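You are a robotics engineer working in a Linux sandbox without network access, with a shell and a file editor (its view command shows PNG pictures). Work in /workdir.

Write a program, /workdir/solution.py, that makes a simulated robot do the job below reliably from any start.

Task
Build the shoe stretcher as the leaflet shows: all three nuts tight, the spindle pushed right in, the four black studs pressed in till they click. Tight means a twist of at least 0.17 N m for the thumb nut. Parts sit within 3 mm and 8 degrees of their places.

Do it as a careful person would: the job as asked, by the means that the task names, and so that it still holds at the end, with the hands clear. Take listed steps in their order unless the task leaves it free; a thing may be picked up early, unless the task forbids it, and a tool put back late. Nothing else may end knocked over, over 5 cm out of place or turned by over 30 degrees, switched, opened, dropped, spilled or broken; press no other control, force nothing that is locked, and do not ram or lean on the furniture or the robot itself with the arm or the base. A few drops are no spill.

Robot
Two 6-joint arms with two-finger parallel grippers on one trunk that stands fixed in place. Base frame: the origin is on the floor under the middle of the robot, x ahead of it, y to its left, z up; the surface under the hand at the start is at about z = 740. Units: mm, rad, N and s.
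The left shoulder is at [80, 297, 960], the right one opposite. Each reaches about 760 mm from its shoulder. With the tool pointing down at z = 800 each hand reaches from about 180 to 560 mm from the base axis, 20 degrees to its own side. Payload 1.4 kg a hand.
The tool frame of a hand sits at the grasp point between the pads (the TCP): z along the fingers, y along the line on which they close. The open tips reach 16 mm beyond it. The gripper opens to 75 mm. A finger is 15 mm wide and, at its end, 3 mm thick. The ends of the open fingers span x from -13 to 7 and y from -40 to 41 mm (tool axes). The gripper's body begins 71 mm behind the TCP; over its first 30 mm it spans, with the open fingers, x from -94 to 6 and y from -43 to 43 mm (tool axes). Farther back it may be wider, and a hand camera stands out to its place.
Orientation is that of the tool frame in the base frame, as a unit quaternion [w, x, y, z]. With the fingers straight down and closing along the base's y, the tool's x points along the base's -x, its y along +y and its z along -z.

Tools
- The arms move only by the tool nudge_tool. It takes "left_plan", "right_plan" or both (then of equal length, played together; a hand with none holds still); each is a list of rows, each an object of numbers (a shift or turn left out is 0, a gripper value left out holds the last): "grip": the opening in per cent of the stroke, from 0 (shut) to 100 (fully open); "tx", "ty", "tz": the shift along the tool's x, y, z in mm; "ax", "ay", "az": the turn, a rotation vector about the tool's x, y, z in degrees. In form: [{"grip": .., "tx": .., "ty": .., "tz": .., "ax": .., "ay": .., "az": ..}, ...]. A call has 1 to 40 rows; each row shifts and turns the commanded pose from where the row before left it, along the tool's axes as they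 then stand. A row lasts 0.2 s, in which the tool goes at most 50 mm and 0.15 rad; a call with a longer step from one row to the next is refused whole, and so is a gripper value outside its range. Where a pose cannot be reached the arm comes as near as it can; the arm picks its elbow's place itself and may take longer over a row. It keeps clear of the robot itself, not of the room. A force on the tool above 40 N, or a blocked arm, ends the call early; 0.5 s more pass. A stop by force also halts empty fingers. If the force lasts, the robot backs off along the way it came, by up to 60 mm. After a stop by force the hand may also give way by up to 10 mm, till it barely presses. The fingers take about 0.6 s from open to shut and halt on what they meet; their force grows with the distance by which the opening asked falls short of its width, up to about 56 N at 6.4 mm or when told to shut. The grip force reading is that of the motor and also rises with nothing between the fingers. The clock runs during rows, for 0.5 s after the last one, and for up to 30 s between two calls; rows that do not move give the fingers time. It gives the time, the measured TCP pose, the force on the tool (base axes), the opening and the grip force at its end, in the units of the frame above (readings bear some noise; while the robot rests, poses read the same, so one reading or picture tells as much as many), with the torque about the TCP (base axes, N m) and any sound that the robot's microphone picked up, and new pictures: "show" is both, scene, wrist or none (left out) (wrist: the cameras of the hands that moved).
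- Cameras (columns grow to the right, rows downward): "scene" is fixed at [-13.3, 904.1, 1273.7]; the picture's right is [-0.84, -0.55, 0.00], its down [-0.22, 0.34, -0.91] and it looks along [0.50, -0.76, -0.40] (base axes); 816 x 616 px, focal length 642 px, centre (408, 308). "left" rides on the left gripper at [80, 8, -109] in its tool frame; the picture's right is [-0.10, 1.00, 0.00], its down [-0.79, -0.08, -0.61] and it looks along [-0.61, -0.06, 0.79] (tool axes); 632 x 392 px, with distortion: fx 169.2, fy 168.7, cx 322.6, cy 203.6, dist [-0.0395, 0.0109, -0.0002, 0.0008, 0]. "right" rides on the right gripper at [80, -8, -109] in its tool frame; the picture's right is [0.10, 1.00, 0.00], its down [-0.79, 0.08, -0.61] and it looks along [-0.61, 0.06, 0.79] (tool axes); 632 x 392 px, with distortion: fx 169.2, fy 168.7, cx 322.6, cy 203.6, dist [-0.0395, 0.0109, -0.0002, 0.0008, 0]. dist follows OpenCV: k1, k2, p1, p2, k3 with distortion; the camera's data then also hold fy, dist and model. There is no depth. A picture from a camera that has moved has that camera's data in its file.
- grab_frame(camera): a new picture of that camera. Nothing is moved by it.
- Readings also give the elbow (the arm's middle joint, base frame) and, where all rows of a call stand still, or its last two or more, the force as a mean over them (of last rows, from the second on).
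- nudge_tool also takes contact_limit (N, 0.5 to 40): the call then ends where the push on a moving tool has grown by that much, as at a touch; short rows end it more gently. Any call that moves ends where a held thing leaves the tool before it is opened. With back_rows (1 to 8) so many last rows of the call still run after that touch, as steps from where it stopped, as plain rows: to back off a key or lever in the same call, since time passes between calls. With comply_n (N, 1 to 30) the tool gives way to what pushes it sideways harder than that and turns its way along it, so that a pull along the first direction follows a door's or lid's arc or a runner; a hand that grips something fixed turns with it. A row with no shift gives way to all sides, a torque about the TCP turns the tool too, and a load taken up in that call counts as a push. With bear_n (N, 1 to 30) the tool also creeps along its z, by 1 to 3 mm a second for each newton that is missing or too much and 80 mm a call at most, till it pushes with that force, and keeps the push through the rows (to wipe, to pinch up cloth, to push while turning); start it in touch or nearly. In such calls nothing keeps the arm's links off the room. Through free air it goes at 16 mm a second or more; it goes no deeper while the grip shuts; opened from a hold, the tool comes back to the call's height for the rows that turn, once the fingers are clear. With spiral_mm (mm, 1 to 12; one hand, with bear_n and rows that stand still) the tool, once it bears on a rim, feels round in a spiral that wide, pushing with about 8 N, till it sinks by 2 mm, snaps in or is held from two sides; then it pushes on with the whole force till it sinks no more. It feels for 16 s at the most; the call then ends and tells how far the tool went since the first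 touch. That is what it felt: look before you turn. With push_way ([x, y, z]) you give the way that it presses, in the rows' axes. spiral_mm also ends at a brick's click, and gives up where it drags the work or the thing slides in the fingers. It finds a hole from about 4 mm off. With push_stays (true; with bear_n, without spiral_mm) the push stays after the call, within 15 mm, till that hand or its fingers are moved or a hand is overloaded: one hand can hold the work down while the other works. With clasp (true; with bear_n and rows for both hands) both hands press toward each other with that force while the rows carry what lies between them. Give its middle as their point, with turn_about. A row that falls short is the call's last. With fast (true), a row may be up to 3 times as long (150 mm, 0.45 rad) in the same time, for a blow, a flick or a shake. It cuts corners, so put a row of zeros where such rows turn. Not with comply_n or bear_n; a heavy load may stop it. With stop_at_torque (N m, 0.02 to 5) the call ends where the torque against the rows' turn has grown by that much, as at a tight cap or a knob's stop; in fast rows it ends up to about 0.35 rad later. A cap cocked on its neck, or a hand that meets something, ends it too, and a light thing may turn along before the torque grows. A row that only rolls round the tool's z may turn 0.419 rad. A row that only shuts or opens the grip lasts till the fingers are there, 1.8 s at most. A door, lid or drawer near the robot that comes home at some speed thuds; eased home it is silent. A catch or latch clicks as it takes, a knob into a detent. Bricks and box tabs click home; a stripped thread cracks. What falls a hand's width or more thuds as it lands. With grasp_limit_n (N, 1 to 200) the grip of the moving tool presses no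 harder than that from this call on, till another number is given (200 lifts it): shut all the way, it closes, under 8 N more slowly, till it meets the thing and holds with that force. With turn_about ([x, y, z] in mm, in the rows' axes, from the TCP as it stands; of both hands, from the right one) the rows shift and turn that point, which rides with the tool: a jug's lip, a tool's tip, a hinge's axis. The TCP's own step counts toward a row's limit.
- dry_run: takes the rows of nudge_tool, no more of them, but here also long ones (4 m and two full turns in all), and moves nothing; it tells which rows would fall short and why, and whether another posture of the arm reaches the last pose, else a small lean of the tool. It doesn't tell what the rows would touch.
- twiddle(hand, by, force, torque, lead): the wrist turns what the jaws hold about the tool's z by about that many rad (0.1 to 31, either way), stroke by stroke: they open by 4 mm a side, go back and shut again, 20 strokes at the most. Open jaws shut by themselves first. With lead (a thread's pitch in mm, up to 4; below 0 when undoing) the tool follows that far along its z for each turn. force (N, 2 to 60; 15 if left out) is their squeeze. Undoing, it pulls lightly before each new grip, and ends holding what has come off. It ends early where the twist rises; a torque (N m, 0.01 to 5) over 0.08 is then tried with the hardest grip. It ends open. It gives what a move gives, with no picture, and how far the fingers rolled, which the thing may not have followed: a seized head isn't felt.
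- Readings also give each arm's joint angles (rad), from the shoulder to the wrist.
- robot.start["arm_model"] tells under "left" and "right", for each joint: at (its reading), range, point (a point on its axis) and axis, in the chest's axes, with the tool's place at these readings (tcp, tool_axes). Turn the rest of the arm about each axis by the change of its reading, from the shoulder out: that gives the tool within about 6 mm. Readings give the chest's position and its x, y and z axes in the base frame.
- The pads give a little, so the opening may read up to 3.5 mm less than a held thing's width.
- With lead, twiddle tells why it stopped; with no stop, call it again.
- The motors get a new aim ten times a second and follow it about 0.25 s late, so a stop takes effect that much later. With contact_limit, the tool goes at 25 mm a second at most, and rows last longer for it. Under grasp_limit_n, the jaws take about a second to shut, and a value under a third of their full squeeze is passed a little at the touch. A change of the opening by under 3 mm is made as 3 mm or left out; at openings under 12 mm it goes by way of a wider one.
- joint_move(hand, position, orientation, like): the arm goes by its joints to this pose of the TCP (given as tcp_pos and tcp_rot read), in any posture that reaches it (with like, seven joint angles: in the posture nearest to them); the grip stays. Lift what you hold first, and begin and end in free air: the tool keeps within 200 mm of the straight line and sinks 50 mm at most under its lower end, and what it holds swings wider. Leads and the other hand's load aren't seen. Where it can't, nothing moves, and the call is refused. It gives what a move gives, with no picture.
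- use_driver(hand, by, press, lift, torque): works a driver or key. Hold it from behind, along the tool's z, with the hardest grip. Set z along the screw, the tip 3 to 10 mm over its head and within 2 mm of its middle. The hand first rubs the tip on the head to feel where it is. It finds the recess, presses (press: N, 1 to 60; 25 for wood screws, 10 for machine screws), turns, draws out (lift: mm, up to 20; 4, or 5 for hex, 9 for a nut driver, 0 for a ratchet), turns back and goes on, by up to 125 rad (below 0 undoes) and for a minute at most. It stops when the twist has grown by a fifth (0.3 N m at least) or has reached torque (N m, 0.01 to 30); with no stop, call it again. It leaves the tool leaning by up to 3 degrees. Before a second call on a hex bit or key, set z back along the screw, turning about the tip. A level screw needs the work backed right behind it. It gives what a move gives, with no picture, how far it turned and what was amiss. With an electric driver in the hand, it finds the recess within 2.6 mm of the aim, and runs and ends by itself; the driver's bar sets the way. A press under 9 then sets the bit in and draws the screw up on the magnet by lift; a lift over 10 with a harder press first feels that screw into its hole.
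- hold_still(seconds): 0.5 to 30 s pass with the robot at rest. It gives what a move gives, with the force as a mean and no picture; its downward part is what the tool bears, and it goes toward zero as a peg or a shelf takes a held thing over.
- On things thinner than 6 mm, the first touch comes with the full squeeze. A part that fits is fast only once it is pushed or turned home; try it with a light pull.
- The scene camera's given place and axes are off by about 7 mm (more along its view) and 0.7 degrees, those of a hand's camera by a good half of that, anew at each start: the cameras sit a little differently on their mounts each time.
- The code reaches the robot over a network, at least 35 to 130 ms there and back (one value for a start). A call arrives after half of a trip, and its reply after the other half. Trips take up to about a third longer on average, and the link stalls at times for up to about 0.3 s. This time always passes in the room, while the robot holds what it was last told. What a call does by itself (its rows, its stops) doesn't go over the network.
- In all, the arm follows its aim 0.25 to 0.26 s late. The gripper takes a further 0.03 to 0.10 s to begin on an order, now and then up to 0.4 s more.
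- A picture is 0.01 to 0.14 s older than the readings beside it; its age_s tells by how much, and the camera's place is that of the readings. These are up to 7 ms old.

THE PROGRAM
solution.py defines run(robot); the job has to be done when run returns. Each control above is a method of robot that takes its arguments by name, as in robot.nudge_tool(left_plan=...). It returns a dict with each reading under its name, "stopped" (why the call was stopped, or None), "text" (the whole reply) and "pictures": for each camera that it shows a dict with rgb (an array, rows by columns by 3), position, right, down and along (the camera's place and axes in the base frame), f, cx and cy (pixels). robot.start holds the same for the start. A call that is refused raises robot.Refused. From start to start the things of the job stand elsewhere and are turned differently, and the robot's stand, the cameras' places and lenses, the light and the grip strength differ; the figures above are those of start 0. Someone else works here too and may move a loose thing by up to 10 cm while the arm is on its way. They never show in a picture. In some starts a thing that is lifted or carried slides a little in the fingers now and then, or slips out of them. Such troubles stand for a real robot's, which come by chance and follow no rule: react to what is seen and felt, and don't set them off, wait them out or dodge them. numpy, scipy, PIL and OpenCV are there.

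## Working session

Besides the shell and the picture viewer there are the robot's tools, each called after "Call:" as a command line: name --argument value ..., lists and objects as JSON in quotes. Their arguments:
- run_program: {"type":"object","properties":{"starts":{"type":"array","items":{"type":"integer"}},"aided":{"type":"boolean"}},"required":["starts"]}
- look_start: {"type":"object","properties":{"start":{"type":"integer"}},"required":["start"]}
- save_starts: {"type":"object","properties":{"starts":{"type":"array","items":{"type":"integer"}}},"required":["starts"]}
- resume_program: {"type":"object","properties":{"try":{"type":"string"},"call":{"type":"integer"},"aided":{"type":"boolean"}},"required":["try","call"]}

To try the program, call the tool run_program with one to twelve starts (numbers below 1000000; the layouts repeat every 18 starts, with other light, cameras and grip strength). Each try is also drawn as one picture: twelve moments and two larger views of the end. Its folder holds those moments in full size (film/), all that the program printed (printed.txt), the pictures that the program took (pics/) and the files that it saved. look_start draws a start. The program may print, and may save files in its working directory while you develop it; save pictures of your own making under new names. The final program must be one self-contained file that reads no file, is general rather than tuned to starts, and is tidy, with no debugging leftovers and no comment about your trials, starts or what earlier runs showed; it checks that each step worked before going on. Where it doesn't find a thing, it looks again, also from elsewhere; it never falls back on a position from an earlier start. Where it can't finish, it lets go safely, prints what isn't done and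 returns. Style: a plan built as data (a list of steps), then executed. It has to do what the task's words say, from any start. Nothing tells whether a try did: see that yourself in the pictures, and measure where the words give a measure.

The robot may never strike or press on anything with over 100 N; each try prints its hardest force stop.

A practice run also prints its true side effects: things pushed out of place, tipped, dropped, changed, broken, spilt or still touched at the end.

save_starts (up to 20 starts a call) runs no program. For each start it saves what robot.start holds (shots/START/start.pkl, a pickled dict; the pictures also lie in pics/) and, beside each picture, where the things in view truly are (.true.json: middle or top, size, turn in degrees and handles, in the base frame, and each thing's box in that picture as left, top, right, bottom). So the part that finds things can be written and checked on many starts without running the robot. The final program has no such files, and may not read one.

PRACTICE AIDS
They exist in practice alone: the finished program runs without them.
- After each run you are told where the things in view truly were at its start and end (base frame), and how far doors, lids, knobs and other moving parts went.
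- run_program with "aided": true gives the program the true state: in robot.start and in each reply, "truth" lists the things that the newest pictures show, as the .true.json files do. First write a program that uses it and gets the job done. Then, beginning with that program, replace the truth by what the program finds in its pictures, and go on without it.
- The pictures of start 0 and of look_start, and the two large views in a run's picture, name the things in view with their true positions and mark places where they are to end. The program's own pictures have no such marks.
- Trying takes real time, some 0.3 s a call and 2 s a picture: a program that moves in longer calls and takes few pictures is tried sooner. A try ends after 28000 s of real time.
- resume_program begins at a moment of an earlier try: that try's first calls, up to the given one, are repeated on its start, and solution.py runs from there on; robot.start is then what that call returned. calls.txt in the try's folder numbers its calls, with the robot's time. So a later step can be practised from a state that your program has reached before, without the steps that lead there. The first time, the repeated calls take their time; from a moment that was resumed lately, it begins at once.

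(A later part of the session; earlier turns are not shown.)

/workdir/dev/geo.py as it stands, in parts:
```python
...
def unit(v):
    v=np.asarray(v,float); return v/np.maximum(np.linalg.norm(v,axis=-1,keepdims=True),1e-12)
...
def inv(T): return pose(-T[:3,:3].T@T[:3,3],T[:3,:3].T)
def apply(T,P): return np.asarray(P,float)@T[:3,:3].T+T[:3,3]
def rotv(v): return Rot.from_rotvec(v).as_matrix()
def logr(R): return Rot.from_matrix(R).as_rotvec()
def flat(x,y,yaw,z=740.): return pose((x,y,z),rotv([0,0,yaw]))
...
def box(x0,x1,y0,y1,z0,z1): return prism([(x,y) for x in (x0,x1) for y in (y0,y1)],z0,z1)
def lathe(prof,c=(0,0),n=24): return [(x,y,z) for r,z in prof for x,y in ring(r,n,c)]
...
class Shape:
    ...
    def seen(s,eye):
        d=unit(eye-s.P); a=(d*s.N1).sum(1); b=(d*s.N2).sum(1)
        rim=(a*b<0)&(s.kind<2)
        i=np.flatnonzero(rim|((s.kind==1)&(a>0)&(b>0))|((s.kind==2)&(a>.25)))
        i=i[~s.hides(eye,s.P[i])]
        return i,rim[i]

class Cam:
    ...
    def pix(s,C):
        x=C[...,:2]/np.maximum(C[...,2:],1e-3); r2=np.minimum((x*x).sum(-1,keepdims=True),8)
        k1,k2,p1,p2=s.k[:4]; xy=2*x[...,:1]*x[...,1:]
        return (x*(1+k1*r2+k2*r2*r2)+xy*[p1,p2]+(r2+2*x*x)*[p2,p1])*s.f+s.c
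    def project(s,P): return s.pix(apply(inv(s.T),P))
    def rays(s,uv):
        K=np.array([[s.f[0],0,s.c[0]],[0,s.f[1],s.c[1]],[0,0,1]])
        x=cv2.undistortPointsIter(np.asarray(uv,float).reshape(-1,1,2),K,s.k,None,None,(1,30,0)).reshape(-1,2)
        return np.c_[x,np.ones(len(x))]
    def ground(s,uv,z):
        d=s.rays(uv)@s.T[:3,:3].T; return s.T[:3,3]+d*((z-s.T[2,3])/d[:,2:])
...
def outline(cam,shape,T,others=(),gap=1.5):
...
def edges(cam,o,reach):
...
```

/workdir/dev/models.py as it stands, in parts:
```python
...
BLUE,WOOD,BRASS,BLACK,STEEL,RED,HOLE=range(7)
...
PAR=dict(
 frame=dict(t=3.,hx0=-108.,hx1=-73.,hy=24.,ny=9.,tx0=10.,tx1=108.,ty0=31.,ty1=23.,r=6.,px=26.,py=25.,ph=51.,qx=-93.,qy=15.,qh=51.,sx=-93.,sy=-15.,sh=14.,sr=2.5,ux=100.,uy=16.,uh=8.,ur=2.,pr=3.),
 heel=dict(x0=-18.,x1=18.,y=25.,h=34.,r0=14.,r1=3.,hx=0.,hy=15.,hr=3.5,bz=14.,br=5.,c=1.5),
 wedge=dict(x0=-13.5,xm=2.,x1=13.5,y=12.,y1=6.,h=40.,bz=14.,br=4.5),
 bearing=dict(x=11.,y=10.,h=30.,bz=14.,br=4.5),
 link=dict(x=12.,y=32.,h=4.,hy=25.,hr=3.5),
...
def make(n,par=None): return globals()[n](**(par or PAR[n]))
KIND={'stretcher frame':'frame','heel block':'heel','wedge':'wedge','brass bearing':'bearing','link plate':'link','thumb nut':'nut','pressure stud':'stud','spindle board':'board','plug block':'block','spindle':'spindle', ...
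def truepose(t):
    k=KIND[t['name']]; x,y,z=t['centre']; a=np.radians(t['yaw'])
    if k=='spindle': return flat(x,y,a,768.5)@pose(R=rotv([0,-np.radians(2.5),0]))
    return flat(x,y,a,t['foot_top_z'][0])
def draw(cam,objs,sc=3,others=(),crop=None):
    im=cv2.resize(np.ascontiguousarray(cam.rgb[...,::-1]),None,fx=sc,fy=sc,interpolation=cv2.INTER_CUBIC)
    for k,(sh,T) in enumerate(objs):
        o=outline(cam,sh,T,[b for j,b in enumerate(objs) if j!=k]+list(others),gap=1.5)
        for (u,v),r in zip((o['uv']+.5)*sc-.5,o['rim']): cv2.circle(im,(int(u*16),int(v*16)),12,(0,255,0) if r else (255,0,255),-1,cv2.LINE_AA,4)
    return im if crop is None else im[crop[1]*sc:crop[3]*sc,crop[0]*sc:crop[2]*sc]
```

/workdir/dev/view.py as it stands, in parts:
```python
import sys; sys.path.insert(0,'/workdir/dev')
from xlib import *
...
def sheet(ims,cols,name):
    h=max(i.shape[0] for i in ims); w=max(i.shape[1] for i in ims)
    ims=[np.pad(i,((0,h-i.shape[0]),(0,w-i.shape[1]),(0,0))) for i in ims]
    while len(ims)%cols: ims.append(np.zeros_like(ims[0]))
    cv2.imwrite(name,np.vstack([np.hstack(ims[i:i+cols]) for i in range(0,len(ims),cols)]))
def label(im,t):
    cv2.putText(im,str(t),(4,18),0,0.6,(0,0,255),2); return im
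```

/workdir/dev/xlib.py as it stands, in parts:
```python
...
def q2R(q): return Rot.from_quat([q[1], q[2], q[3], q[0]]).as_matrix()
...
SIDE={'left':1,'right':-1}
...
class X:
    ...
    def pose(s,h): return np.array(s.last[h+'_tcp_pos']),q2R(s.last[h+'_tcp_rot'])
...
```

View /workdir/w/a.png

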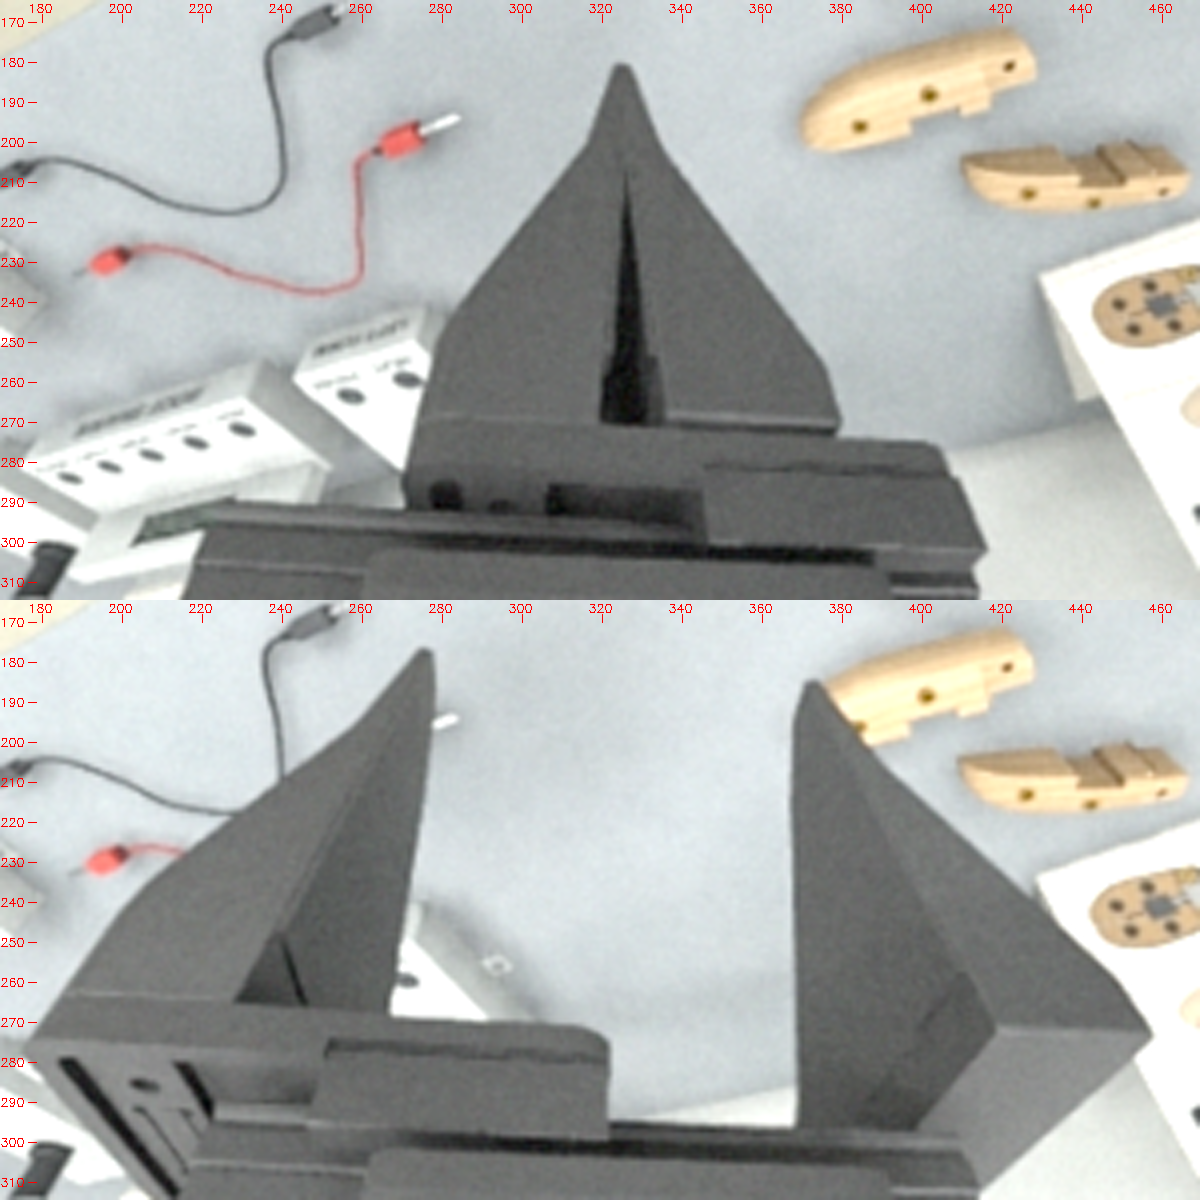

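```bash
cd /workdir; cat >> dev/models.py <<'EOF'

PAR['finger']=dict(xt=5.5,xb=6.5,zt=16.,a0=-4.,a1=-24.,a2=-58.,o0=2.3,z1=-8.,o1=6.5,z2=-45.,o2=18.,z3=-58.,o3=20.,i2=1.,c=1.5)
def finger(xt,xb,zt,a0,a1,a2,o0,z1,o1,z2,o2,z3,o3,i2,c,s=1):
    X=lambda z:xt+(xb-xt)*(zt-z)/(zt-z3)
    sec=lambda z,a,i,o:[(x,s*y,z) for x in (X(z),a) for y in (i,o)]
    tip=sec(zt-c,a0-c*.8,0,o0)+[(x,s*y,zt) for x in (xt-c,a0+c/2) for y in (0,o0-.7)]
    return Shape([(tip+sec(z1,a1,0,o1),BLACK,0),(sec(z1,a1,0,o1)+sec(z2,a2,i2,o2)+sec(z3,a2,i2*(z3-z1)/(z2-z1),o3),BLACK,0)],crease=179)
def fingerM(**k): return finger(**k,s=-1)
PAR['fingerM']=PAR['finger']
def body(side):
    return Shape([(box(-94,7,-43,43,-101,-70),BLACK,0),(box(-90,8,-60,60,-72,-57),BLACK,0),(lathe([(30,-100),(30,-200)],(-44,0)),BLACK,0)],step=20)
TOEX=[-66,-40,-10,20,40,52,60,66.]
PAR['toeL']=dict(xs=-38.,hs=30.,yi=-20.5,yb=-10.5,p0=-20.,p1=11.,yp=-8.5,hx=-52.,hy=3.,hr=3.5,ax=-5.,ay=9.,az=35.,bx=38.,by=0.,bz=28.,ro=6.,ri=3.,e=3.,zc=10.,
   w0=30.,w1=36.,w2=40.,w3=40.,w4=35.,w5=26.,w6=17.,w7=5.,h0=36.,h1=37.,h2=37.,h3=34.,h4=29.,h5=24.,h6=18.,h7=11.,lx=-41.,wb=.93)
def toeL(xs,hs,yi,yb,p0,p1,yp,hx,hy,hr,ax,ay,az,bx,by,bz,ro,ri,e,zc,lx,wb,s=1,**k):
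    from scipy.interpolate import PchipInterpolator as Pc
    from scipy.spatial import HalfspaceIntersection as HI
    W=Pc(TOEX,[k['w%d'%i] for i in range(8)]); H=Pc(TOEX,[k['h%d'%i] for i in range(8)]); pts=[]
    for x in [-66,-53,-40,-25,-10,5,20,30,40,46,52,56,60,63,66]:
        w,h=W(x),H(x); c=zc*h/37
        pts+=[(x,yi,0),(x,yi+w*wb,0)]+[(x,yi+w*np.cos(a)**(2/e),c+(h-c)*np.sin(a)**(2/e)) for a in np.linspace(0,np.pi/2,9)]
    eq=np.unique(ConvexHull(pts).equations.round(7),axis=0)
    def cut(x0,x1,y0,z1):
        v=HI(np.vstack([eq,[[-1,0,0,x0],[1,0,0,-x1],[0,-1,0,y0],[0,0,1,-z1]]]),np.array([(max(x0,-66)+min(x1,50))/2,y0+2,5.])).intersections
        return (v*[1,s,1],WOOD,0)
    S=[cut(-70,xs+1,yb,hs),cut(xs,p0,yi,50),cut(p0-1,p1+1,yp,50),cut(p1,70,yi,50)]
    S+=[(lathe([(ro,z-6),(ro,z)],(x,s*y)),BRASS,0) for x,y,z in[(ax,ay,az),(bx,by,bz)]]
    return Shape(S,[((hx,s*hy,hs),(0,0,1),hr,HOLE,0),((ax,s*ay,az),(0,0,1),ri,HOLE,0),((bx,s*by,bz),(0,0,1),ri,HOLE,0)],crease=55)
def toeR(**k): return toeL(**k,s=-1)
PAR['toeR']=PAR['toeL']
SHARE={'toeR':'toeL','fingerM':'finger'}
EOF
cat > dev/ba.py <<'EOF'
import sys; sys.path.insert(0,'/workdir/dev')
from models import *
from xlib import q2R,SIDE,fromread,fk,ik
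from view import sheet,label
import pickle,json,os
from scipy.spatial import cKDTree
import scipy.sparse as sp
np.set_printoptions(precision=2,suppress=True,linewidth=170)
if os.path.exists('/workdir/dev/par.json'):
    for n,d in json.load(open('/workdir/dev/par.json')).items():
        for k,v in d.items():
            if k in PAR[n]: PAR[n][k]=v
def savepar(): json.dump({n:{k:round(v,3) for k,v in d.items()} for n,d in PAR.items() if n not in SHARE},open('/workdir/dev/par.json','w'))
SH={n:make(n) for n in PAR}; BODY=body(1)
def tone(cam):
    g=np.mgrid[10:cam.size[0]:12,10:int(cam.size[1]*.6):12].reshape(2,-1).T
    d=cam.rays(g)@cam.T[:3,:3].T; P=cam.ground(g,740)
    ok=(d[:,2]<-.2)&(P[:,0]>200)&(np.abs(P[:,1])<500)&(P[:,0]<750)
    v=cam.img[g[ok,1],g[ok,0]]; w=v[:,0]-v[:,2]; m=np.median(w); lo=np.percentile(w,30)
    k=np.abs(w-lo)<.06
    return np.median(v[k],0)
def classes(cam):
    d=cam.img-tone(cam); w=d[...,0]-d[...,2]; l=d.mean(2)
    sg=lambda x:1/(1+np.exp(-np.clip(x,-30,30)))
    warm=sg((w-.22)/.05); blue=sg((-w-.3)/.07); dark=sg((-l-.4)/.1)*(1-warm)*(1-blue)
    cam.cls=np.stack([blue,warm,warm,dark,1-warm,warm],-1).astype(np.float32)
def jac(cam,W,n):
    # d(n.uv)/d(world point)
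    Ti=inv(cam.T); C=apply(Ti,W); u=cam.pix(C)
    return np.stack([((cam.pix(C+.01*Ti[:3,k])-u)*n).sum(1)/.01 for k in range(3)],1),u
def coarse(cam,objs,occ,piv,sig=(2.5,3.),rounds=6,N=300,seed=0):
    rng=np.random.default_rng(seed); I=[];O=[];Cc=[];Wp=[];Nn=[]
    for k,(sh,T) in enumerate(objs):
        o=outline(cam,sh,T,[b for j,b in enumerate(objs) if j!=k]+occ,gap=3)
        m=o['rim']&(sh.col[o['i']]!=STEEL)
        Wp.append(apply(T,o['P'][m])); Nn.append(o['n'][m]); Cc.append(sh.col[o['i'][m]])
    Wp,Nn,Cc=map(np.concatenate,(Wp,Nn,Cc))
    mu=np.zeros(6); sd=np.array([np.radians(sig[0])]*3+[sig[1]]*3); s0=sd.copy(); T0=cam.T.copy()
    for it in range(rounds):
        b=max(1.,6*.65**it); m=np.stack([cv2.GaussianBlur(cam.cls[...,c],(0,0),b) for c in range(6)],-1)
        X=mu+rng.normal(size=(N,6))*sd; X[0]=mu
        R=Rot.from_rotvec(X[:,:3]).as_matrix()
        Q=np.einsum('kji,knj->kni',R,Wp[None]-piv-X[:,None,3:])+piv
        uv=cam.pix(apply(inv(T0),Q))
        def at(u):
            u=np.clip(np.round(u).astype(int),0,cam.size-1); return m[u[...,1],u[...,0],Cc]
        sc=(at(uv-Nn*b*1.2)-at(uv+Nn*b*1.2)).mean(1)-.004*((X/s0)**2).sum(1)
        e=X[np.argsort(-sc)[:N//15]]; mu=e.mean(0); sd=e.std(0)*1.1+.1*sd
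    cam.T=pose(piv+mu[3:]-rotv(mu[:3])@piv,rotv(mu[:3]))@T0
    return sc.max()
def shape_jac(n,keys):
    sh=SH[n]; f=lambda s:np.c_[s.P,2*unit(s.N1+s.N2),4*np.abs(s.T),s.col*5,(s.kind==2)*9]; out=[]
    for k in keys:
        d=.2 if k not in('wb',) else .01; D=0
        for sg in(1,-1):
            s2=make(n,{**PAR[n],k:PAR[n][k]+sg*d}); dist,j=cKDTree(f(s2)).query(f(sh)); v=s2.P[j]-sh.P
            v-=s2.T[j]*(v*s2.T[j]).sum(1)[:,None]; v[np.linalg.norm(v,axis=1)>.6]=0; D=D+sg*v/d/2
        out.append(D)
    return np.stack(out,1) if out else np.zeros((len(sh.P),0,3))
def adjust(views,things,free,reach,sig=.35,psig=2.,verbose=True,camsig=(3.,6.)):
    # views: dict(cam, piv, ids, occ, T0); things: dict(kind,T,T0,sd(6))
    idx={}; n=6*len(views)+6*len(things)
    for k,keys in free.items(): idx[k]=n; n+=len(keys)
    SJ={k:shape_jac(k,free[SHARE.get(k,k)]) for k in {t['kind'] for t in things} if SHARE.get(k,k) in free}
    H=np.zeros((n,n)); g=np.zeros(n); stat={}
    def prior(o,T,T0,piv,sd):
        D=T@inv(T0); e=np.r_[logr(D[:3,:3]),apply(D,piv)-piv]; i=np.arange(o,o+6); H[i,i]+=1/sd**2; g[i]-=e/sd**2
    for vi,v in enumerate(views):
        cam=v['cam']; prior(6*vi,cam.T,v['T0'],v['piv'],v.get('sd',np.r_[[np.radians(camsig[0])]*3,[camsig[1]]*3]))
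        objs={k:(SH[things[k]['kind']],things[k]['T']@v.get('shift',{}).get(k,np.eye(4))) for k in v['ids']}
        for k,(sh,T) in objs.items():
            o=outline(cam,sh,T,[b for j,b in objs.items() if j!=k]+v['occ'])
            if len(o['i'])<4: continue
            off,st=edges(cam,o,reach); W=apply(T,o['P']); J,_=jac(cam,W,o['n']); c=max(reach/3,.5)
            s=np.hypot(sig,sh.sig[o['i']]); w=o['w']*np.clip((st-.03)/.12,0,1)/(1+(off/c)**2)**2/s**2/4
            kind=things[k]['kind']; A=[-np.cross(W-v['piv'],J),-J,np.cross(W-T[:3,3],J),J]; ii=[np.arange(6)+6*vi,np.arange(6)+6*(len(views)+k)]
            if kind in SJ: A.append(np.einsum('nkj,nj->nk',SJ[kind][o['i']],J@T[:3,:3])); ii.append(idx[SHARE.get(kind,kind)]+np.arange(A[-1].shape[1]))
            A=np.hstack(A); ii=np.concatenate(ii); H[np.ix_(ii,ii)]+=A.T@(A*w[:,None]); g[ii]+=A.T@(w*off)
            stat.setdefault(kind,[]).append(np.abs(off[st>.08]))
    for k,t in enumerate(things): prior(6*(len(views)+k),t['T'],t['T0'],t['T'][:3,3],t['sd'])
    i=np.arange(6*(len(views)+len(things)),n); H[i,i]+=1/psig**2
    C=np.linalg.inv(H); x=C@g
    up=lambda T,e,piv:pose(piv+e[3:]-rotv(e[:3])@piv,rotv(e[:3]))@T
    for vi,v in enumerate(views): v['cam'].T=up(v['cam'].T,x[6*vi:6*vi+6],v['piv']); v['C']=C[6*vi:6*vi+6,6*vi:6*vi+6]
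    for k,t in enumerate(things): o=6*(len(views)+k); t['T']=up(t['T'],x[o:o+6],t['T'][:3,3])
    sd={}
    for k,keys in free.items():
        for j,key in enumerate(keys): PAR[k][key]+=float(np.clip(x[idx[k]+j],-1.5,1.5)*(.3 if key in('wb',) else 1)); sd[k,key]=np.sqrt(C[idx[k]+j,idx[k]+j])
    for k in SH:
        if SHARE.get(k,k) in free: SH[k]=make(k)
    if verbose: print('reach',reach,{k:round(float(np.median(np.concatenate(v))),2) for k,v in stat.items() if len(np.concatenate(v))})
    return sd
def showpar(free,sd):
    for k,keys in free.items(): print(k,' '.join(f'{key}={PAR[k][key]:.2f}'+(f'(±{sd[k,key]:.1f})' if sd[k,key]>.15 else '') for key in keys))
def gripper(Tt,w):
    return [(SH['finger'],Tt@pose((0,w/2,0))),(SH['fingerM'],Tt@pose((0,-w/2,0))),(BODY,Tt)]
EOF
cat > dev/fitfinger.py <<'EOF'
from ba import *
views=[];things=[]
def add(r,h,key):
    cam=Cam(r['pictures'][h]); Tt=pose(r[h+'_tcp_pos'],q2R(r[h+'_tcp_rot'])); cam.T=inv(Tt)@cam.given
    return cam,r[h+'_gripper_width']
items=[]
for s in range(18):
    d=pickle.load(open(f'/workdir/shots/{s}/start.pkl','rb'))
    for h in SIDE: items.append((*add(d,h,s),s,h))
things=[dict(kind=k,T=np.eye(4),T0=np.eye(4),sd=np.full(6,1e-5)) for k in('finger','fingerM')]
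BLOCK=Shape([(box(-90,12,-70,70,-80,-52),BLACK,0)],step=30)
for cam,w,s,h in items:
    views.append(dict(cam=cam,piv=cam.T[:3,3].copy(),ids=[0,1],occ=[(BLOCK,np.eye(4))],T0=cam.T.copy(),shift={0:pose((0,37.5,0)),1:pose((0,-37.5,0))},sd=np.r_[[np.radians(.25)]*3,[2.3]*3]))
    l=cam.img.mean(2); ref=np.median(l[330:380,300:350]); d=(l<ref+.45).astype(np.float32); cam.cls=np.stack([d]*6,-1)
    coarse(cam,[(SH[t['kind']],views[-1]['shift'][k]) for k,t in enumerate(things)],views[-1]['occ'],cam.T[:3,3].copy(),sig=(.25,2.5))
free={'finger':[k for k in PAR['finger'] if k not in('zt','z3','c')]}
for r in (4,3,3,2,2,2,1.5,1.5,1.5): sd=adjust(views,things,free,r)
showpar(free,sd); savepar()
E=np.array([np.r_[np.degrees(logr(v['cam'].T[:3,:3]@v['T0'][:3,:3].T)),v['cam'].T[:3,3]-v['T0'][:3,3]] for v in views])
print(E[::2].mean(0),E[1::2].mean(0),E.std(0)); print(E[:8]); print(np.sqrt(np.diag(views[0]['C'])))
sheet([draw(v['cam'],[(SH[t['kind']],v['shift'][k]) for k,t in enumerate(things)],4,v['occ'],crop=(175,165,475,290)) for v in views[4:6]],1,'/workdir/w/a.png')
EOF
cd dev; time python3 fitfinger.py
```

```text
reach 4 {'finger': 0.46, 'fingerM': 0.52}
reach 3 {'finger': 0.3, 'fingerM': 0.29}
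reach 3 {'finger': 0.14, 'fingerM': 0.14}
reach 2 {'finger': 0.08, 'fingerM': 0.08}
reach 2 {'finger': 0.08, 'fingerM': 0.08}
reach 2 {'finger': 0.08, 'fingerM': 0.08}
reach 1.5 {'finger': 0.08, 'fingerM': 0.08}
reach 1.5 {'finger': 0.08, 'fingerM': 0.08}
reach 1.5 {'finger': 0.08, 'fingerM': 0.08}
finger xt=7.12(±0.4) xb=8.55(±0.6) a0=-4.80(±0.4) a1=-25.92(±0.4) a2=-58.98(±1.9) o0=2.09 z1=-12.20(±0.3) o1=6.48 z2=-46.19(±1.3) o2=19.98(±0.6) o3=24.09(±0.6) i2=4.10(±0.6)
[-0.01  0.05  0.02 -0.08 -0.4   1.32] [ 0.06  0.   -0.05  0.09  0.32  1.88] [0.19 0.15 0.13 3.22 2.07 3.46]
[[-0.19 -0.24  0.14 -5.34 -2.23  3.09]
 [-0.34 -0.05  0.21 -4.05 -0.76  4.43]
 [-0.15  0.1   0.15  1.74 -2.11  6.69]
 [ 0.25  0.04 -0.25  5.19  4.49 -2.5 ]
 [ 0.23 -0.14 -0.23 -2.69  1.04  6.12]
 [ 0.24  0.   -0.05 -1.1  -1.23  2.89]
 [ 0.01 -0.07  0.06  1.63 -0.97 -2.29]
 [-0.11  0.27 -0.11  2.28  3.85  2.2 ]]
[0.   0.   0.   0.43 0.57 0.34]
real	0m10.660s
user	0m11.070s
sys	0m0.767s
```

View /workdir/w/a.png

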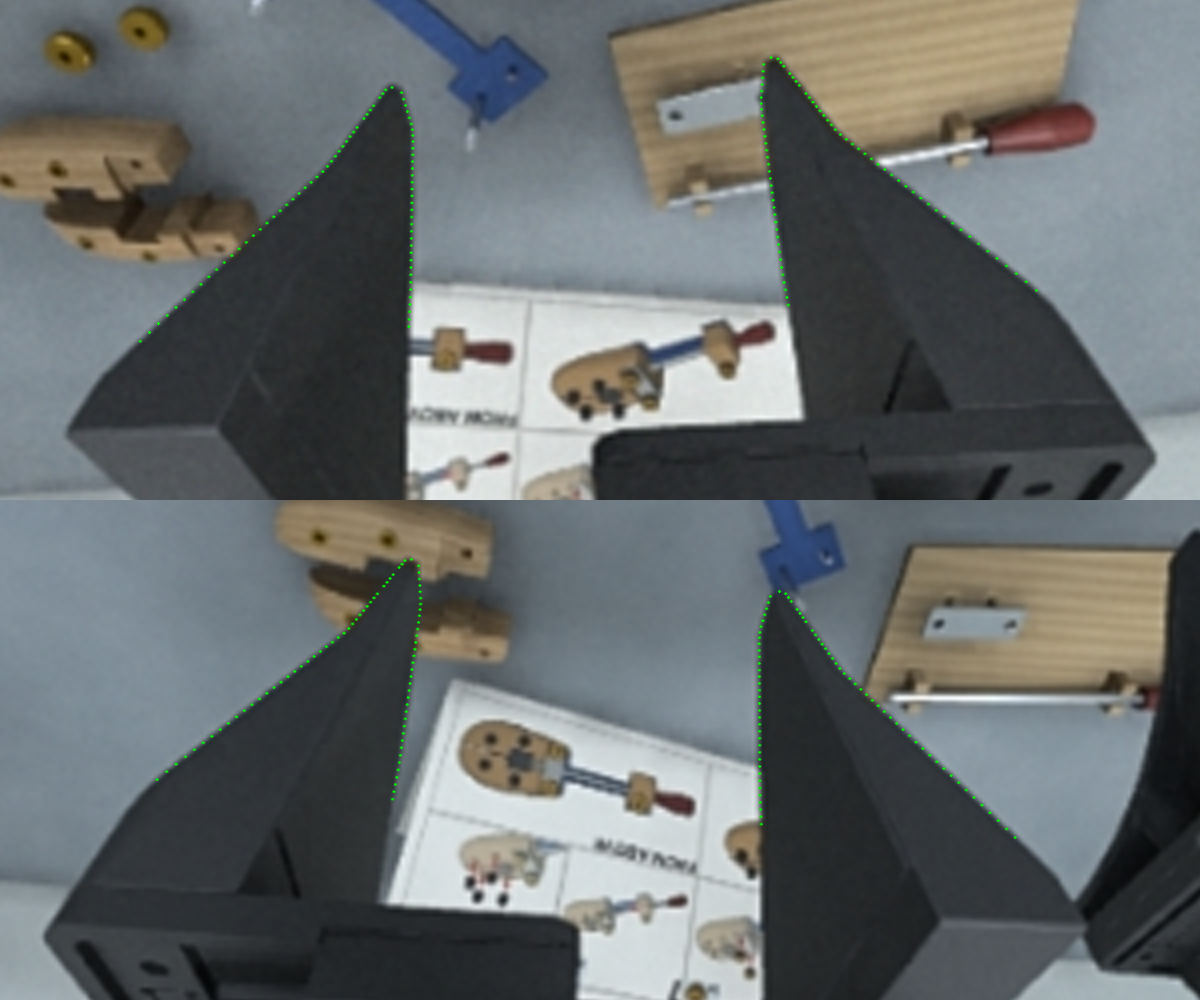

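```bash
cd /workdir/dev; python3 - <<'EOF'
s=open('ba.py').read()
s=s.replace("things[k]['T']@v.get('shift',{}).get(k,np.eye(4)))","things[things[k].get('of',k)]['T']@v.get('shift',{}).get(k,np.eye(4)))")
s=s.replace("np.cross(W-T[:3,3],J),J]; ii=[np.arange(6)+6*vi,np.arange(6)+6*(len(views)+k)]","np.cross(W-things[things[k].get('of',k)]['T'][:3,3],J),J]; ii=[np.arange(6)+6*vi,np.arange(6)+6*(len(views)+things[k].get('of',k))]")
s+='''
BLOCK=Shape([(box(-90,12,-70,70,-80,-52),BLACK,0)],step=30)
def handeye(r,h):
    cam=Cam(r['pictures'][h]); Tt=pose(r[h+'_tcp_pos'],q2R(r[h+'_tcp_rot'])); cam.T=inv(Tt)@cam.given; w=r[h+'_gripper_width']
    things=[dict(kind=k,T=np.eye(4),T0=np.eye(4),sd=np.full(6,1e-5)) for k in('finger','fingerM')]
    v=dict(cam=cam,piv=cam.T[:3,3].copy(),ids=[0,1],occ=[(BLOCK,np.eye(4))],T0=cam.T.copy(),shift={0:pose((0,w/2,0)),1:pose((0,-w/2,0))},sd=np.r_[[np.radians(.25)]*3,[3]*3])
    l=cam.img.mean(2); ref=np.median(l[330:380,300:350]); d=(l<ref+.45).astype(np.float32); cam.cls=np.stack([d]*6,-1)
    coarse(cam,[(SH[t['kind']],v['shift'][k]) for k,t in enumerate(things)],v['occ'],v['piv'],sig=(.25,3))
    for q in (3,2,1.5,1.5): adjust([v],things,{},q,verbose=False)
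    return cam.T,inv(v['T0'])@cam.T
'''
open('ba.py','w').write(s)
s=open('models.py').read()
s=s.replace("o3=20.,i2=1.,c=1.5)","o3=20.,i2=1.,c=1.5,i1=0.)").replace("o3,i2,c,s=1)","o3,i2,c,i1,s=1)")
s=s.replace("sec=lambda z,a,i,o:[(x,s*y,z) for x in (X(z),a) for y in (i,o)]","sec=lambda z,a,i,o:[(X(z),0,z),(X(z),s*o,z),(a,s*(i+i1),z),(a,s*max(o*.7,i+i1+.5),z)]")
open('models.py','w').write(s)
EOF
cat > fitfinger2.py <<'EOF'
from ba import *
views=[];things=[]
def group(rs,h):
    E,_=handeye(rs[-1],h); k=len(things)
    for r in rs:
        cam=Cam(r['pictures'][h]); cam.T=E.copy(); w=r[h+'_gripper_width']; w=75 if w>74.7 else w
        views.append(dict(cam=cam,piv=cam.T[:3,3].copy(),ids=[k,k+1],occ=[(BLOCK,np.eye(4))],T0=cam.T.copy(),shift={k:pose((0,w/2,0)),k+1:pose((0,-w/2,0))},sd=np.full(6,1e-5)))
    Tt=pose(r[h+'_tcp_pos'],q2R(r[h+'_tcp_rot'])); nom=inv(Tt)@cam.given
    things.append(dict(kind='finger',T=np.eye(4),T0=E@inv(nom),sd=np.r_[[np.radians(.25)]*3,[3]*3],E=E,nom=nom)); things.append(dict(kind='fingerM',T=np.eye(4),T0=np.eye(4),sd=np.ones(6),of=k))
for s in range(17):
    d=pickle.load(open(f'/workdir/shots/{s}/start.pkl','rb'))
    for h in SIDE: group([d],h)
L=pickle.load(open('/workdir/runs/005_start17/log.pkl','rb'))
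print([L[i]['right_gripper_width'] for i in (11,20,21,22,23)])
group([L[i] for i in (11,20,21,22,23)],'right')
free={'finger':[k for k in PAR['finger'] if k not in('zt','z3','c')]}
for r in (2,2,2,1.5,1.5,1.5): sd=adjust(views,things,free,r)
showpar(free,sd); savepar()
E=np.array([(inv(t['T'])@t['E'])[:3,3]-t['nom'][:3,3] for t in things[::2]]); print(E.mean(0),E.std(0),E[-1])
EOF
python3 fitfinger2.py
cat > fitparts.py <<'EOF'
from ba import *
def load(run,use=None,skip=()):
    L=pickle.load(open(f'/workdir/runs/{run}/log.pkl','rb'))
    E={h:handeye(L[0],h) for h in SIDE}; seen={}
    for r in L[:use]:
        for t in r.get('truth',[]):
            if t['name'] in KIND and not any(u['name']==t['name'] and np.linalg.norm(np.subtract(u['centre'],t['centre']))<8 for u in seen.values()): seen[len(seen)]=t
    things=[dict(kind=KIND[t['name']],T=truepose(t),T0=truepose(t),sd=np.array([1e-5,1e-5,.006,.35,.35,1e-3])) for t in seen.values()]
    for t in things:
        if t['kind']=='spindle': t['sd']=np.array([.01,.01,.006,.35,.35,2])
        if t['kind'] in('link','stud'): t['sd'][5]=.3
    views=[]
    for i,r in enumerate(L[:use]):
        for h in SIDE:
            if h in r.get('pictures',{}) and i not in skip:
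                cam=Cam(r['pictures'][h]); cam.T=cam.given@E[h][1]; classes(cam)
                views.append(dict(cam=cam,i=i,h=h,r=r,E=E[h][0],T0=cam.T.copy(),piv=np.array(r[h+'_tcp_pos']),ids=list(range(len(things))),w=r[h+'_gripper_width']))
    return views,things
def setocc(views):
    for v in views: v['occ']=gripper(v['cam'].T@inv(v['E']),v['w'])
if __name__=='__main__':
    views,things=load('003_start2',skip=(0,))
    objs=[(SH[t['kind']],t['T']) for t in things]
    for v in views:
        setocc([v]); s=coarse(v['cam'],objs,v['occ'],v['piv']); D=v['cam'].T@inv(v['T0'])
        print(v['i'],v['h'],round(s,2),np.degrees(logr(D[:3,:3])),apply(D,v['piv'])-v['piv'])
    pickle.dump(([v['cam'].T for v in views],[t['T'] for t in things]),open('/workdir/w/ba003.pkl','wb'))
EOF
time python3 fitparts.py
```

```text
[0.0, 19.0, 37.1, 56.1, 75.1]
reach 2 {'finger': 0.09, 'fingerM': 0.1}
reach 2 {'finger': 0.08, 'fingerM': 0.09}
reach 2 {'finger': 0.08, 'fingerM': 0.09}
reach 1.5 {'finger': 0.08, 'fingerM': 0.1}
reach 1.5 {'finger': 0.08, 'fingerM': 0.09}
reach 1.5 {'finger': 0.08, 'fingerM': 0.09}
finger xt=7.02(±0.5) xb=7.83(±0.5) a0=-5.00(±0.6) a1=-25.81(±0.6) a2=-61.14(±1.9) o0=2.12 z1=-11.77(±0.2) o1=6.62 z2=-45.41(±1.3) o2=20.33(±0.6) o3=24.92(±0.5) i2=4.70(±0.6) i1=0.00
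[ 0.04 -0.04  1.77] [3.3  2.24 3.58] [-5.63 -2.29  7.84]
2 left 0.52 [ 0.43 -1.03 -2.2 ] [1.62 0.69 0.79]
3 left 0.49 [ 0.61 -1.05 -2.42] [1.01 0.05 1.51]
4 left 0.43 [ 0.3  -1.98 -2.  ] [ 1.31 -1.32  0.35]
5 left 0.47 [ 0.44 -0.48 -2.72] [-1.62 -1.12  2.56]
6 left 0.48 [ 1.65  0.8  -1.77] [0.08 0.17 2.65]
7 left 0.46 [ 1.07 -1.63 -1.46] [2.21 1.3  3.03]
8 left 0.49 [-0.53  1.1  -2.45] [-0.65 -1.25  0.43]
9 left 0.52 [ 0.46  0.41 -1.93] [1.65 1.75 1.38]
10 left 0.49 [ 0.18 -0.98 -1.78] [ 3.4  -0.24  2.74]
11 left 0.41 [ 0.21 -0.22 -2.27] [-1.08  0.02  1.53]
12 left 0.39 [ 1.02 -1.58 -1.45] [2.83 0.9  2.38]
13 left 0.47 [ 0.16 -2.05 -1.84] [ 3.24 -1.46  1.25]
14 left 0.41 [ 0.63  0.26 -2.26] [-1.7  -1.68  2.49]
15 left 0.46 [ 0.54 -0.9  -2.15] [3.23 1.63 0.5 ]
16 left 0.49 [ 1.16 -0.58 -1.78] [0.57 2.99 0.01]
17 left 0.53 [ 0.35 -2.15 -1.32] [ 2.49 -0.73 -0.77]
18 left 0.4 [ 1.42 -0.05 -2.15] [-0.04 -0.7   1.33]
19 left 0.43 [ 0.54 -0.84 -2.56] [ 1.47 -0.91  0.03]
20 left 0.58 [ 0.87  1.89 -2.27] [-0.83  2.37  3.86]
21 left 0.49 [ 0.47 -0.89 -2.16] [ 3.22 -1.09 -1.  ]
22 left 0.5 [ 0.53 -2.22 -1.58] [ 3.58 -0.2  -0.99]
23 left 0.45 [ 1.4  -1.   -1.97] [-0.51  0.38  0.63]
24 left 0.45 [ 1.42 -2.4  -1.58] [ 1.03  0.8  -1.03]
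25 left 0.4 [-0.24 -1.19 -2.  ] [ 2.48 -3.51 -2.54]
26 left 0.47 [ 1.19 -2.38 -1.81] [-0.37 -0.02  0.79]
28 right 0.41 [-0.61  0.44  2.23] [ 0.91 -3.39 -0.11]
29 right 0.47 [-1.1  -0.16  2.17] [ 1.74 -1.67 -2.97]
30 right 0.51 [-0.58 -0.33  2.39] [ 1.74 -1.39 -1.92]
31 right 0.45 [-1.65  0.43  2.93] [-0.28 -2.41 -1.78]
32 right 0.35 [0.53 0.38 2.55] [ 0.29 -1.13  0.74]
33 right 0.31 [-0.5  -0.53  3.  ] [-1.92 -0.92 -0.55]
34 right 0.39 [0.15 0.3  2.55] [ 1.46 -0.58  0.19]
35 right 0.4 [ 0.07 -0.7   2.27] [ 1.22 -0.48  0.11]
36 right 0.35 [ 1.36 -0.13  2.66] [-0.27  2.56  1.24]
37 right 0.39 [1.15 1.37 2.39] [-1.4   2.69  0.52]
38 right 0.31 [-1.39  0.35  2.47] [-0.7  -1.41 -0.48]
39 right 0.37 [-1.41 -1.38  3.64] [-0.47  1.49 -1.65]
40 right 0.47 [0.16 0.53 2.51] [ 0.9  -1.26  1.14]
41 right 0.43 [-1.56  0.77  2.5 ] [-0.87 -1.02 -1.08]
42 right 0.42 [-0.24  0.33  2.5 ] [ 2.2  -1.49  0.52]
43 right 0.42 [-0.48  0.14  2.53] [ 2.4 -1.5  0.8]
45 left 0.48 [ 1.27 -0.51 -1.92] [-0.01  1.3   1.85]
real	0m11.491s
user	0m11.347s
sys	0m0.588s
```

```bash
cd /workdir/dev; cat > fitparts2.py <<'EOF'
from fitparts import *
views,things=load('003_start2',skip=(0,))
a,b=pickle.load(open('/workdir/w/ba003.pkl','rb'))
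for v,T in zip(views,a): v['cam'].T=T
for t,T in zip(things,b): t['T']=T
fix={'frame':['hx0'],'toeL':[],'heel':['r1','c'],'nut':['c'],'spindle':['x1','x2','x3'],'stud':['z2','z0']}
free={n:[k for k in PAR[n] if k not in fix.get(n,[])] for n in PAR if n not in SHARE and n!='finger'}
for r in eval(sys.argv[1]):
    setocc(views); sd=adjust(views,things,free if r>0 else {},abs(r))
showpar(free,sd); savepar()
pickle.dump(([v['cam'].T for v in views],[t['T'] for t in things]),open('/workdir/w/ba003.pkl','wb'))
objs=[(SH[t['kind']],t['T']) for t in things]
V={v['i']:v for v in views}
sheet([label(draw(V[i]['cam'],objs,2,V[i]['occ'],crop=(0,0,632,200)),i) for i in (29,32,38)],1,'/workdir/w/a.png')
EOF
time python3 fitparts2.py "(-5,-4,-3,5,5,4,4,3,3)"
```

```text
reach 5 {'frame': 0.54, 'toeL': 1.03, 'toeR': 0.87, 'bearing': 0.83, 'wedge': 0.59, 'heel': 0.73, 'link': 1.14, 'spindle': 1.27, 'nut': 0.57, 'board': 0.41, 'stud': 0.6, 'block': 0.54}
reach 4 {'frame': 0.41, 'toeL': 0.82, 'toeR': 0.72, 'bearing': 0.66, 'wedge': 0.39, 'heel': 0.61, 'link': 0.57, 'spindle': 0.97, 'nut': 0.43, 'board': 0.29, 'stud': 0.39, 'block': 0.43}
reach 3 {'frame': 0.34, 'toeL': 0.68, 'toeR': 0.63, 'bearing': 0.6, 'wedge': 0.33, 'heel': 0.56, 'link': 0.4, 'spindle': 0.78, 'nut': 0.41, 'board': 0.27, 'stud': 0.37, 'block': 0.41}
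reach 5 {'frame': 0.41, 'toeL': 0.84, 'toeR': 0.72, 'bearing': 0.62, 'wedge': 0.32, 'heel': 0.57, 'link': 0.43, 'spindle': 1.08, 'nut': 0.41, 'board': 0.3, 'stud': 0.37, 'block': 0.41}
reach 5 {'frame': 0.34, 'toeL': 0.58, 'toeR': 0.43, 'bearing': 0.34, 'wedge': 0.25, 'heel': 0.35, 'link': 0.33, 'spindle': 1.0, 'nut': 0.33, 'board': 0.17, 'stud': 0.19, 'block': 0.16}
reach 4 {'frame': 0.32, 'toeL': 0.41, 'toeR': 0.33, 'bearing': 0.31, 'wedge': 0.24, 'heel': 0.3, 'link': 0.32, 'spindle': 0.8, 'nut': 0.32, 'board': 0.15, 'stud': 0.19, 'block': 0.15}
reach 4 {'frame': 0.3, 'toeL': 0.36, 'toeR': 0.3, 'bearing': 0.31, 'wedge': 0.24, 'heel': 0.25, 'link': 0.31, 'spindle': 0.77, 'nut': 0.31, 'board': 0.14, 'stud': 0.2, 'block': 0.14}
reach 3 {'frame': 0.28, 'toeL': 0.32, 'toeR': 0.28, 'bearing': 0.31, 'wedge': 0.23, 'heel': 0.22, 'link': 0.28, 'spindle': 0.66, 'nut': 0.31, 'board': 0.13, 'stud': 0.2, 'block': 0.15}
reach 3 {'frame': 0.24, 'toeL': 0.31, 'toeR': 0.27, 'bearing': 0.3, 'wedge': 0.22, 'heel': 0.21, 'link': 0.27, 'spindle': 0.64, 'nut': 0.3, 'board': 0.13, 'stud': 0.2, 'block': 0.15}
frame t=2.84 hx1=-73.08 hy=24.00 ny=9.08 tx0=9.71 tx1=107.79 ty0=31.06 ty1=24.04 r=6.13 px=26.75 py=24.07 ph=50.48 qx=-90.37 qy=13.76 qh=50.13 sx=-90.98 sy=-14.04 sh=13.73 sr=2.00 ux=97.82 uy=16.01 uh=8.27 ur=2.53 pr=2.73
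heel x0=-17.23(±0.4) x1=18.15(±0.4) y=24.68 h=32.71 r0=8.77(±0.2) hx=2.43(±0.4) hy=13.60 hr=3.17 bz=13.71(±0.3) br=3.69(±0.2)
wedge x0=-13.66(±0.4) xm=1.88(±0.4) x1=12.90(±0.4) y=11.82 y1=5.81 h=38.78 bz=14.00(±2.0) br=4.50(±2.0)
bearing x=10.69 y=9.62 h=29.10 bz=13.94 br=4.32
link x=11.94 y=31.96 h=3.43 hy=23.94 hr=3.41
nut r=11.06 h=13.19 z=3.58 rb=7.28 hr=2.96
stud r=7.69 z1=15.07 h=19.38(±0.6) r2=6.11 r3=3.75(±1.7)
board x=120.00 y=65.02 h=6.75
block x=75.06 y=19.96 h=12.93
spindle r=3.12 tip=119.85(±0.6) c=2.22(±0.5) x0=-57.89(±0.2) r0=7.38 r1=8.68 r2=12.38 r3=12.06 x4=-119.09(±0.2) r4=6.79(±0.2)
toeL xs=-38.06 hs=30.61 yi=-20.94(±0.2) yb=-11.57(±0.2) p0=-21.35 p1=9.63 yp=-9.53(±0.2) hx=-52.94 hy=2.08(±0.2) hr=3.17 ax=-5.58 ay=8.57(±0.2) az=34.13 bx=39.63(±0.3) by=1.05(±0.3) bz=25.92(±0.2) ro=5.59 ri=3.28 e=3.96 zc=3.30(±0.3) w0=30.20 w1=36.42 w2=39.77 w3=41.05 w4=35.68 w5=29.56 w6=22.08(±0.2) w7=10.01(±0.6) h0=35.13(±0.2) h1=36.77 h2=34.84 h3=30.75 h4=27.25 h5=22.68 h6=17.54 h7=8.14(±0.2) lx=-41.00(±2.0) wb=0.94
real	2m5.330s
user	3m28.153s
sys	0m0.634s
```

View /workdir/w/a.png

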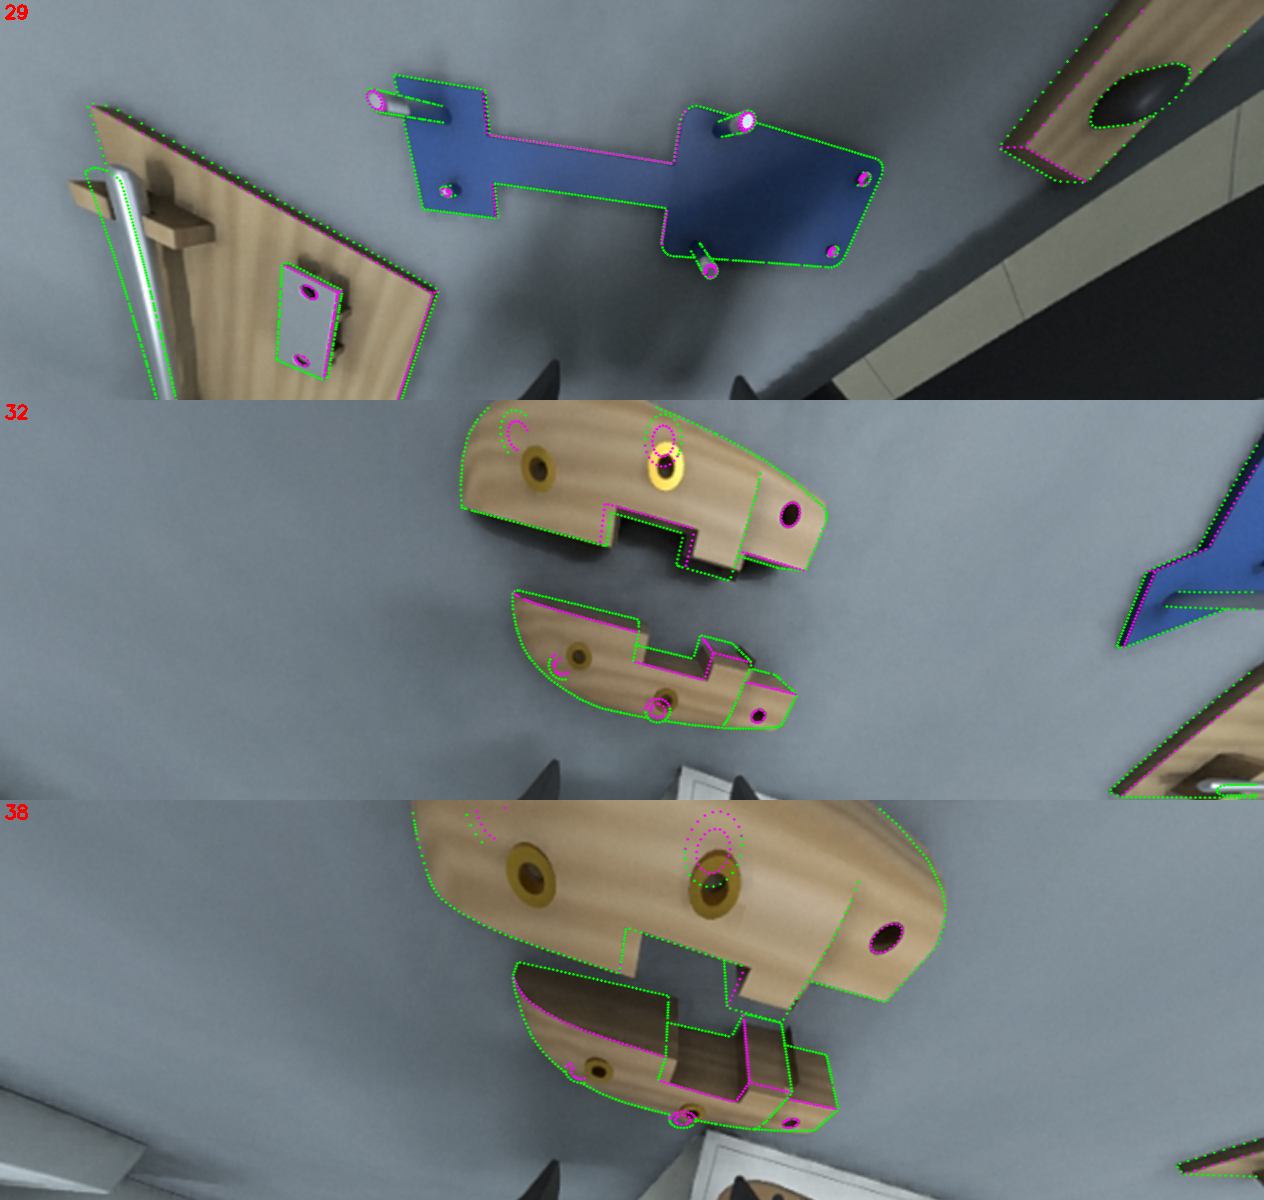

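```bash
cd /workdir/dev; cat > rect.py <<'EOF'
from fitparts import *
views,things=load('003_start2',skip=(0,))
a,b=pickle.load(open('/workdir/w/ba003.pkl','rb'))
for v,T in zip(views,a): v['cam'].T=T
for t,T in zip(things,b): t['T']=T
V={v['i']:v for v in views}; TH={t['kind']:t for t in things}
def rect(i,T,x0,x1,y0,y1,z,sc=5,ax=(0,1,2),tick=10):
    X,Y=np.meshgrid(np.arange(x0,x1,1/sc),np.arange(y1,y0,-1/sc)); P=np.zeros(X.shape+(3,)); P[...,ax[0]]=X; P[...,ax[1]]=Y; P[...,ax[2]]=z
    cam=V[i]['cam'] if isinstance(i,int) else i
    m=cam.project(apply(T,P)).astype(np.float32)
    im=cv2.remap(np.ascontiguousarray(cam.rgb[...,::-1]),m[...,0],m[...,1],cv2.INTER_CUBIC); g=im.copy()
    for x in range(int(np.ceil(x0/tick))*tick,x1,tick): cv2.line(g,(int((x-x0)*sc),0),(int((x-x0)*sc),9999),(0,255,255)); cv2.putText(im,str(x),(int((x-x0)*sc)+2,10),0,.35,(0,0,255))
    for y in range(int(np.ceil(y0/tick))*tick,y1,tick): cv2.line(g,(0,int((y1-y)*sc)),(9999,int((y1-y)*sc)),(0,255,255)); cv2.putText(im,str(y),(0,int((y1-y)*sc)-2),0,.35,(0,0,255))
    return cv2.addWeighted(im,.75,g,.25,0)
EOF
python3 - <<'EOF'
import sys; sys.path.insert(0,'/workdir/dev')
from rect import *
T=TH['toeL']['T']; S=TH['spindle']['T']; print(S)
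S=flat(463,175,np.radians(-83),0)
sheet([rect(32,T,-75,75,-28,28,35),rect(34,T,-75,75,-28,28,35),rect(39,T,-75,75,-28,28,35),rect(36,T,-75,75,-28,28,35),rect(33,T,-75,75,-8,48,-20.9,ax=(0,2,1)),rect(38,T,-75,75,-8,48,-20.9,ax=(0,2,1)),
 rect(19,S,-130,20,735,791,0,ax=(0,2,1)),rect(19,S,-20,130,735,791,0,ax=(0,2,1)),rect(16,S,-130,20,735,791,0,ax=(0,2,1)),rect(16,S,-20,130,735,791,0,ax=(0,2,1))],2,'/workdir/w/a.png')
EOF
```

```text
[[  0.12   0.99  -0.01 462.62]
 [ -0.99   0.12   0.03 175.76]
 [  0.03   0.01   1.   766.  ]
 [  0.     0.     0.     1.  ]]
```

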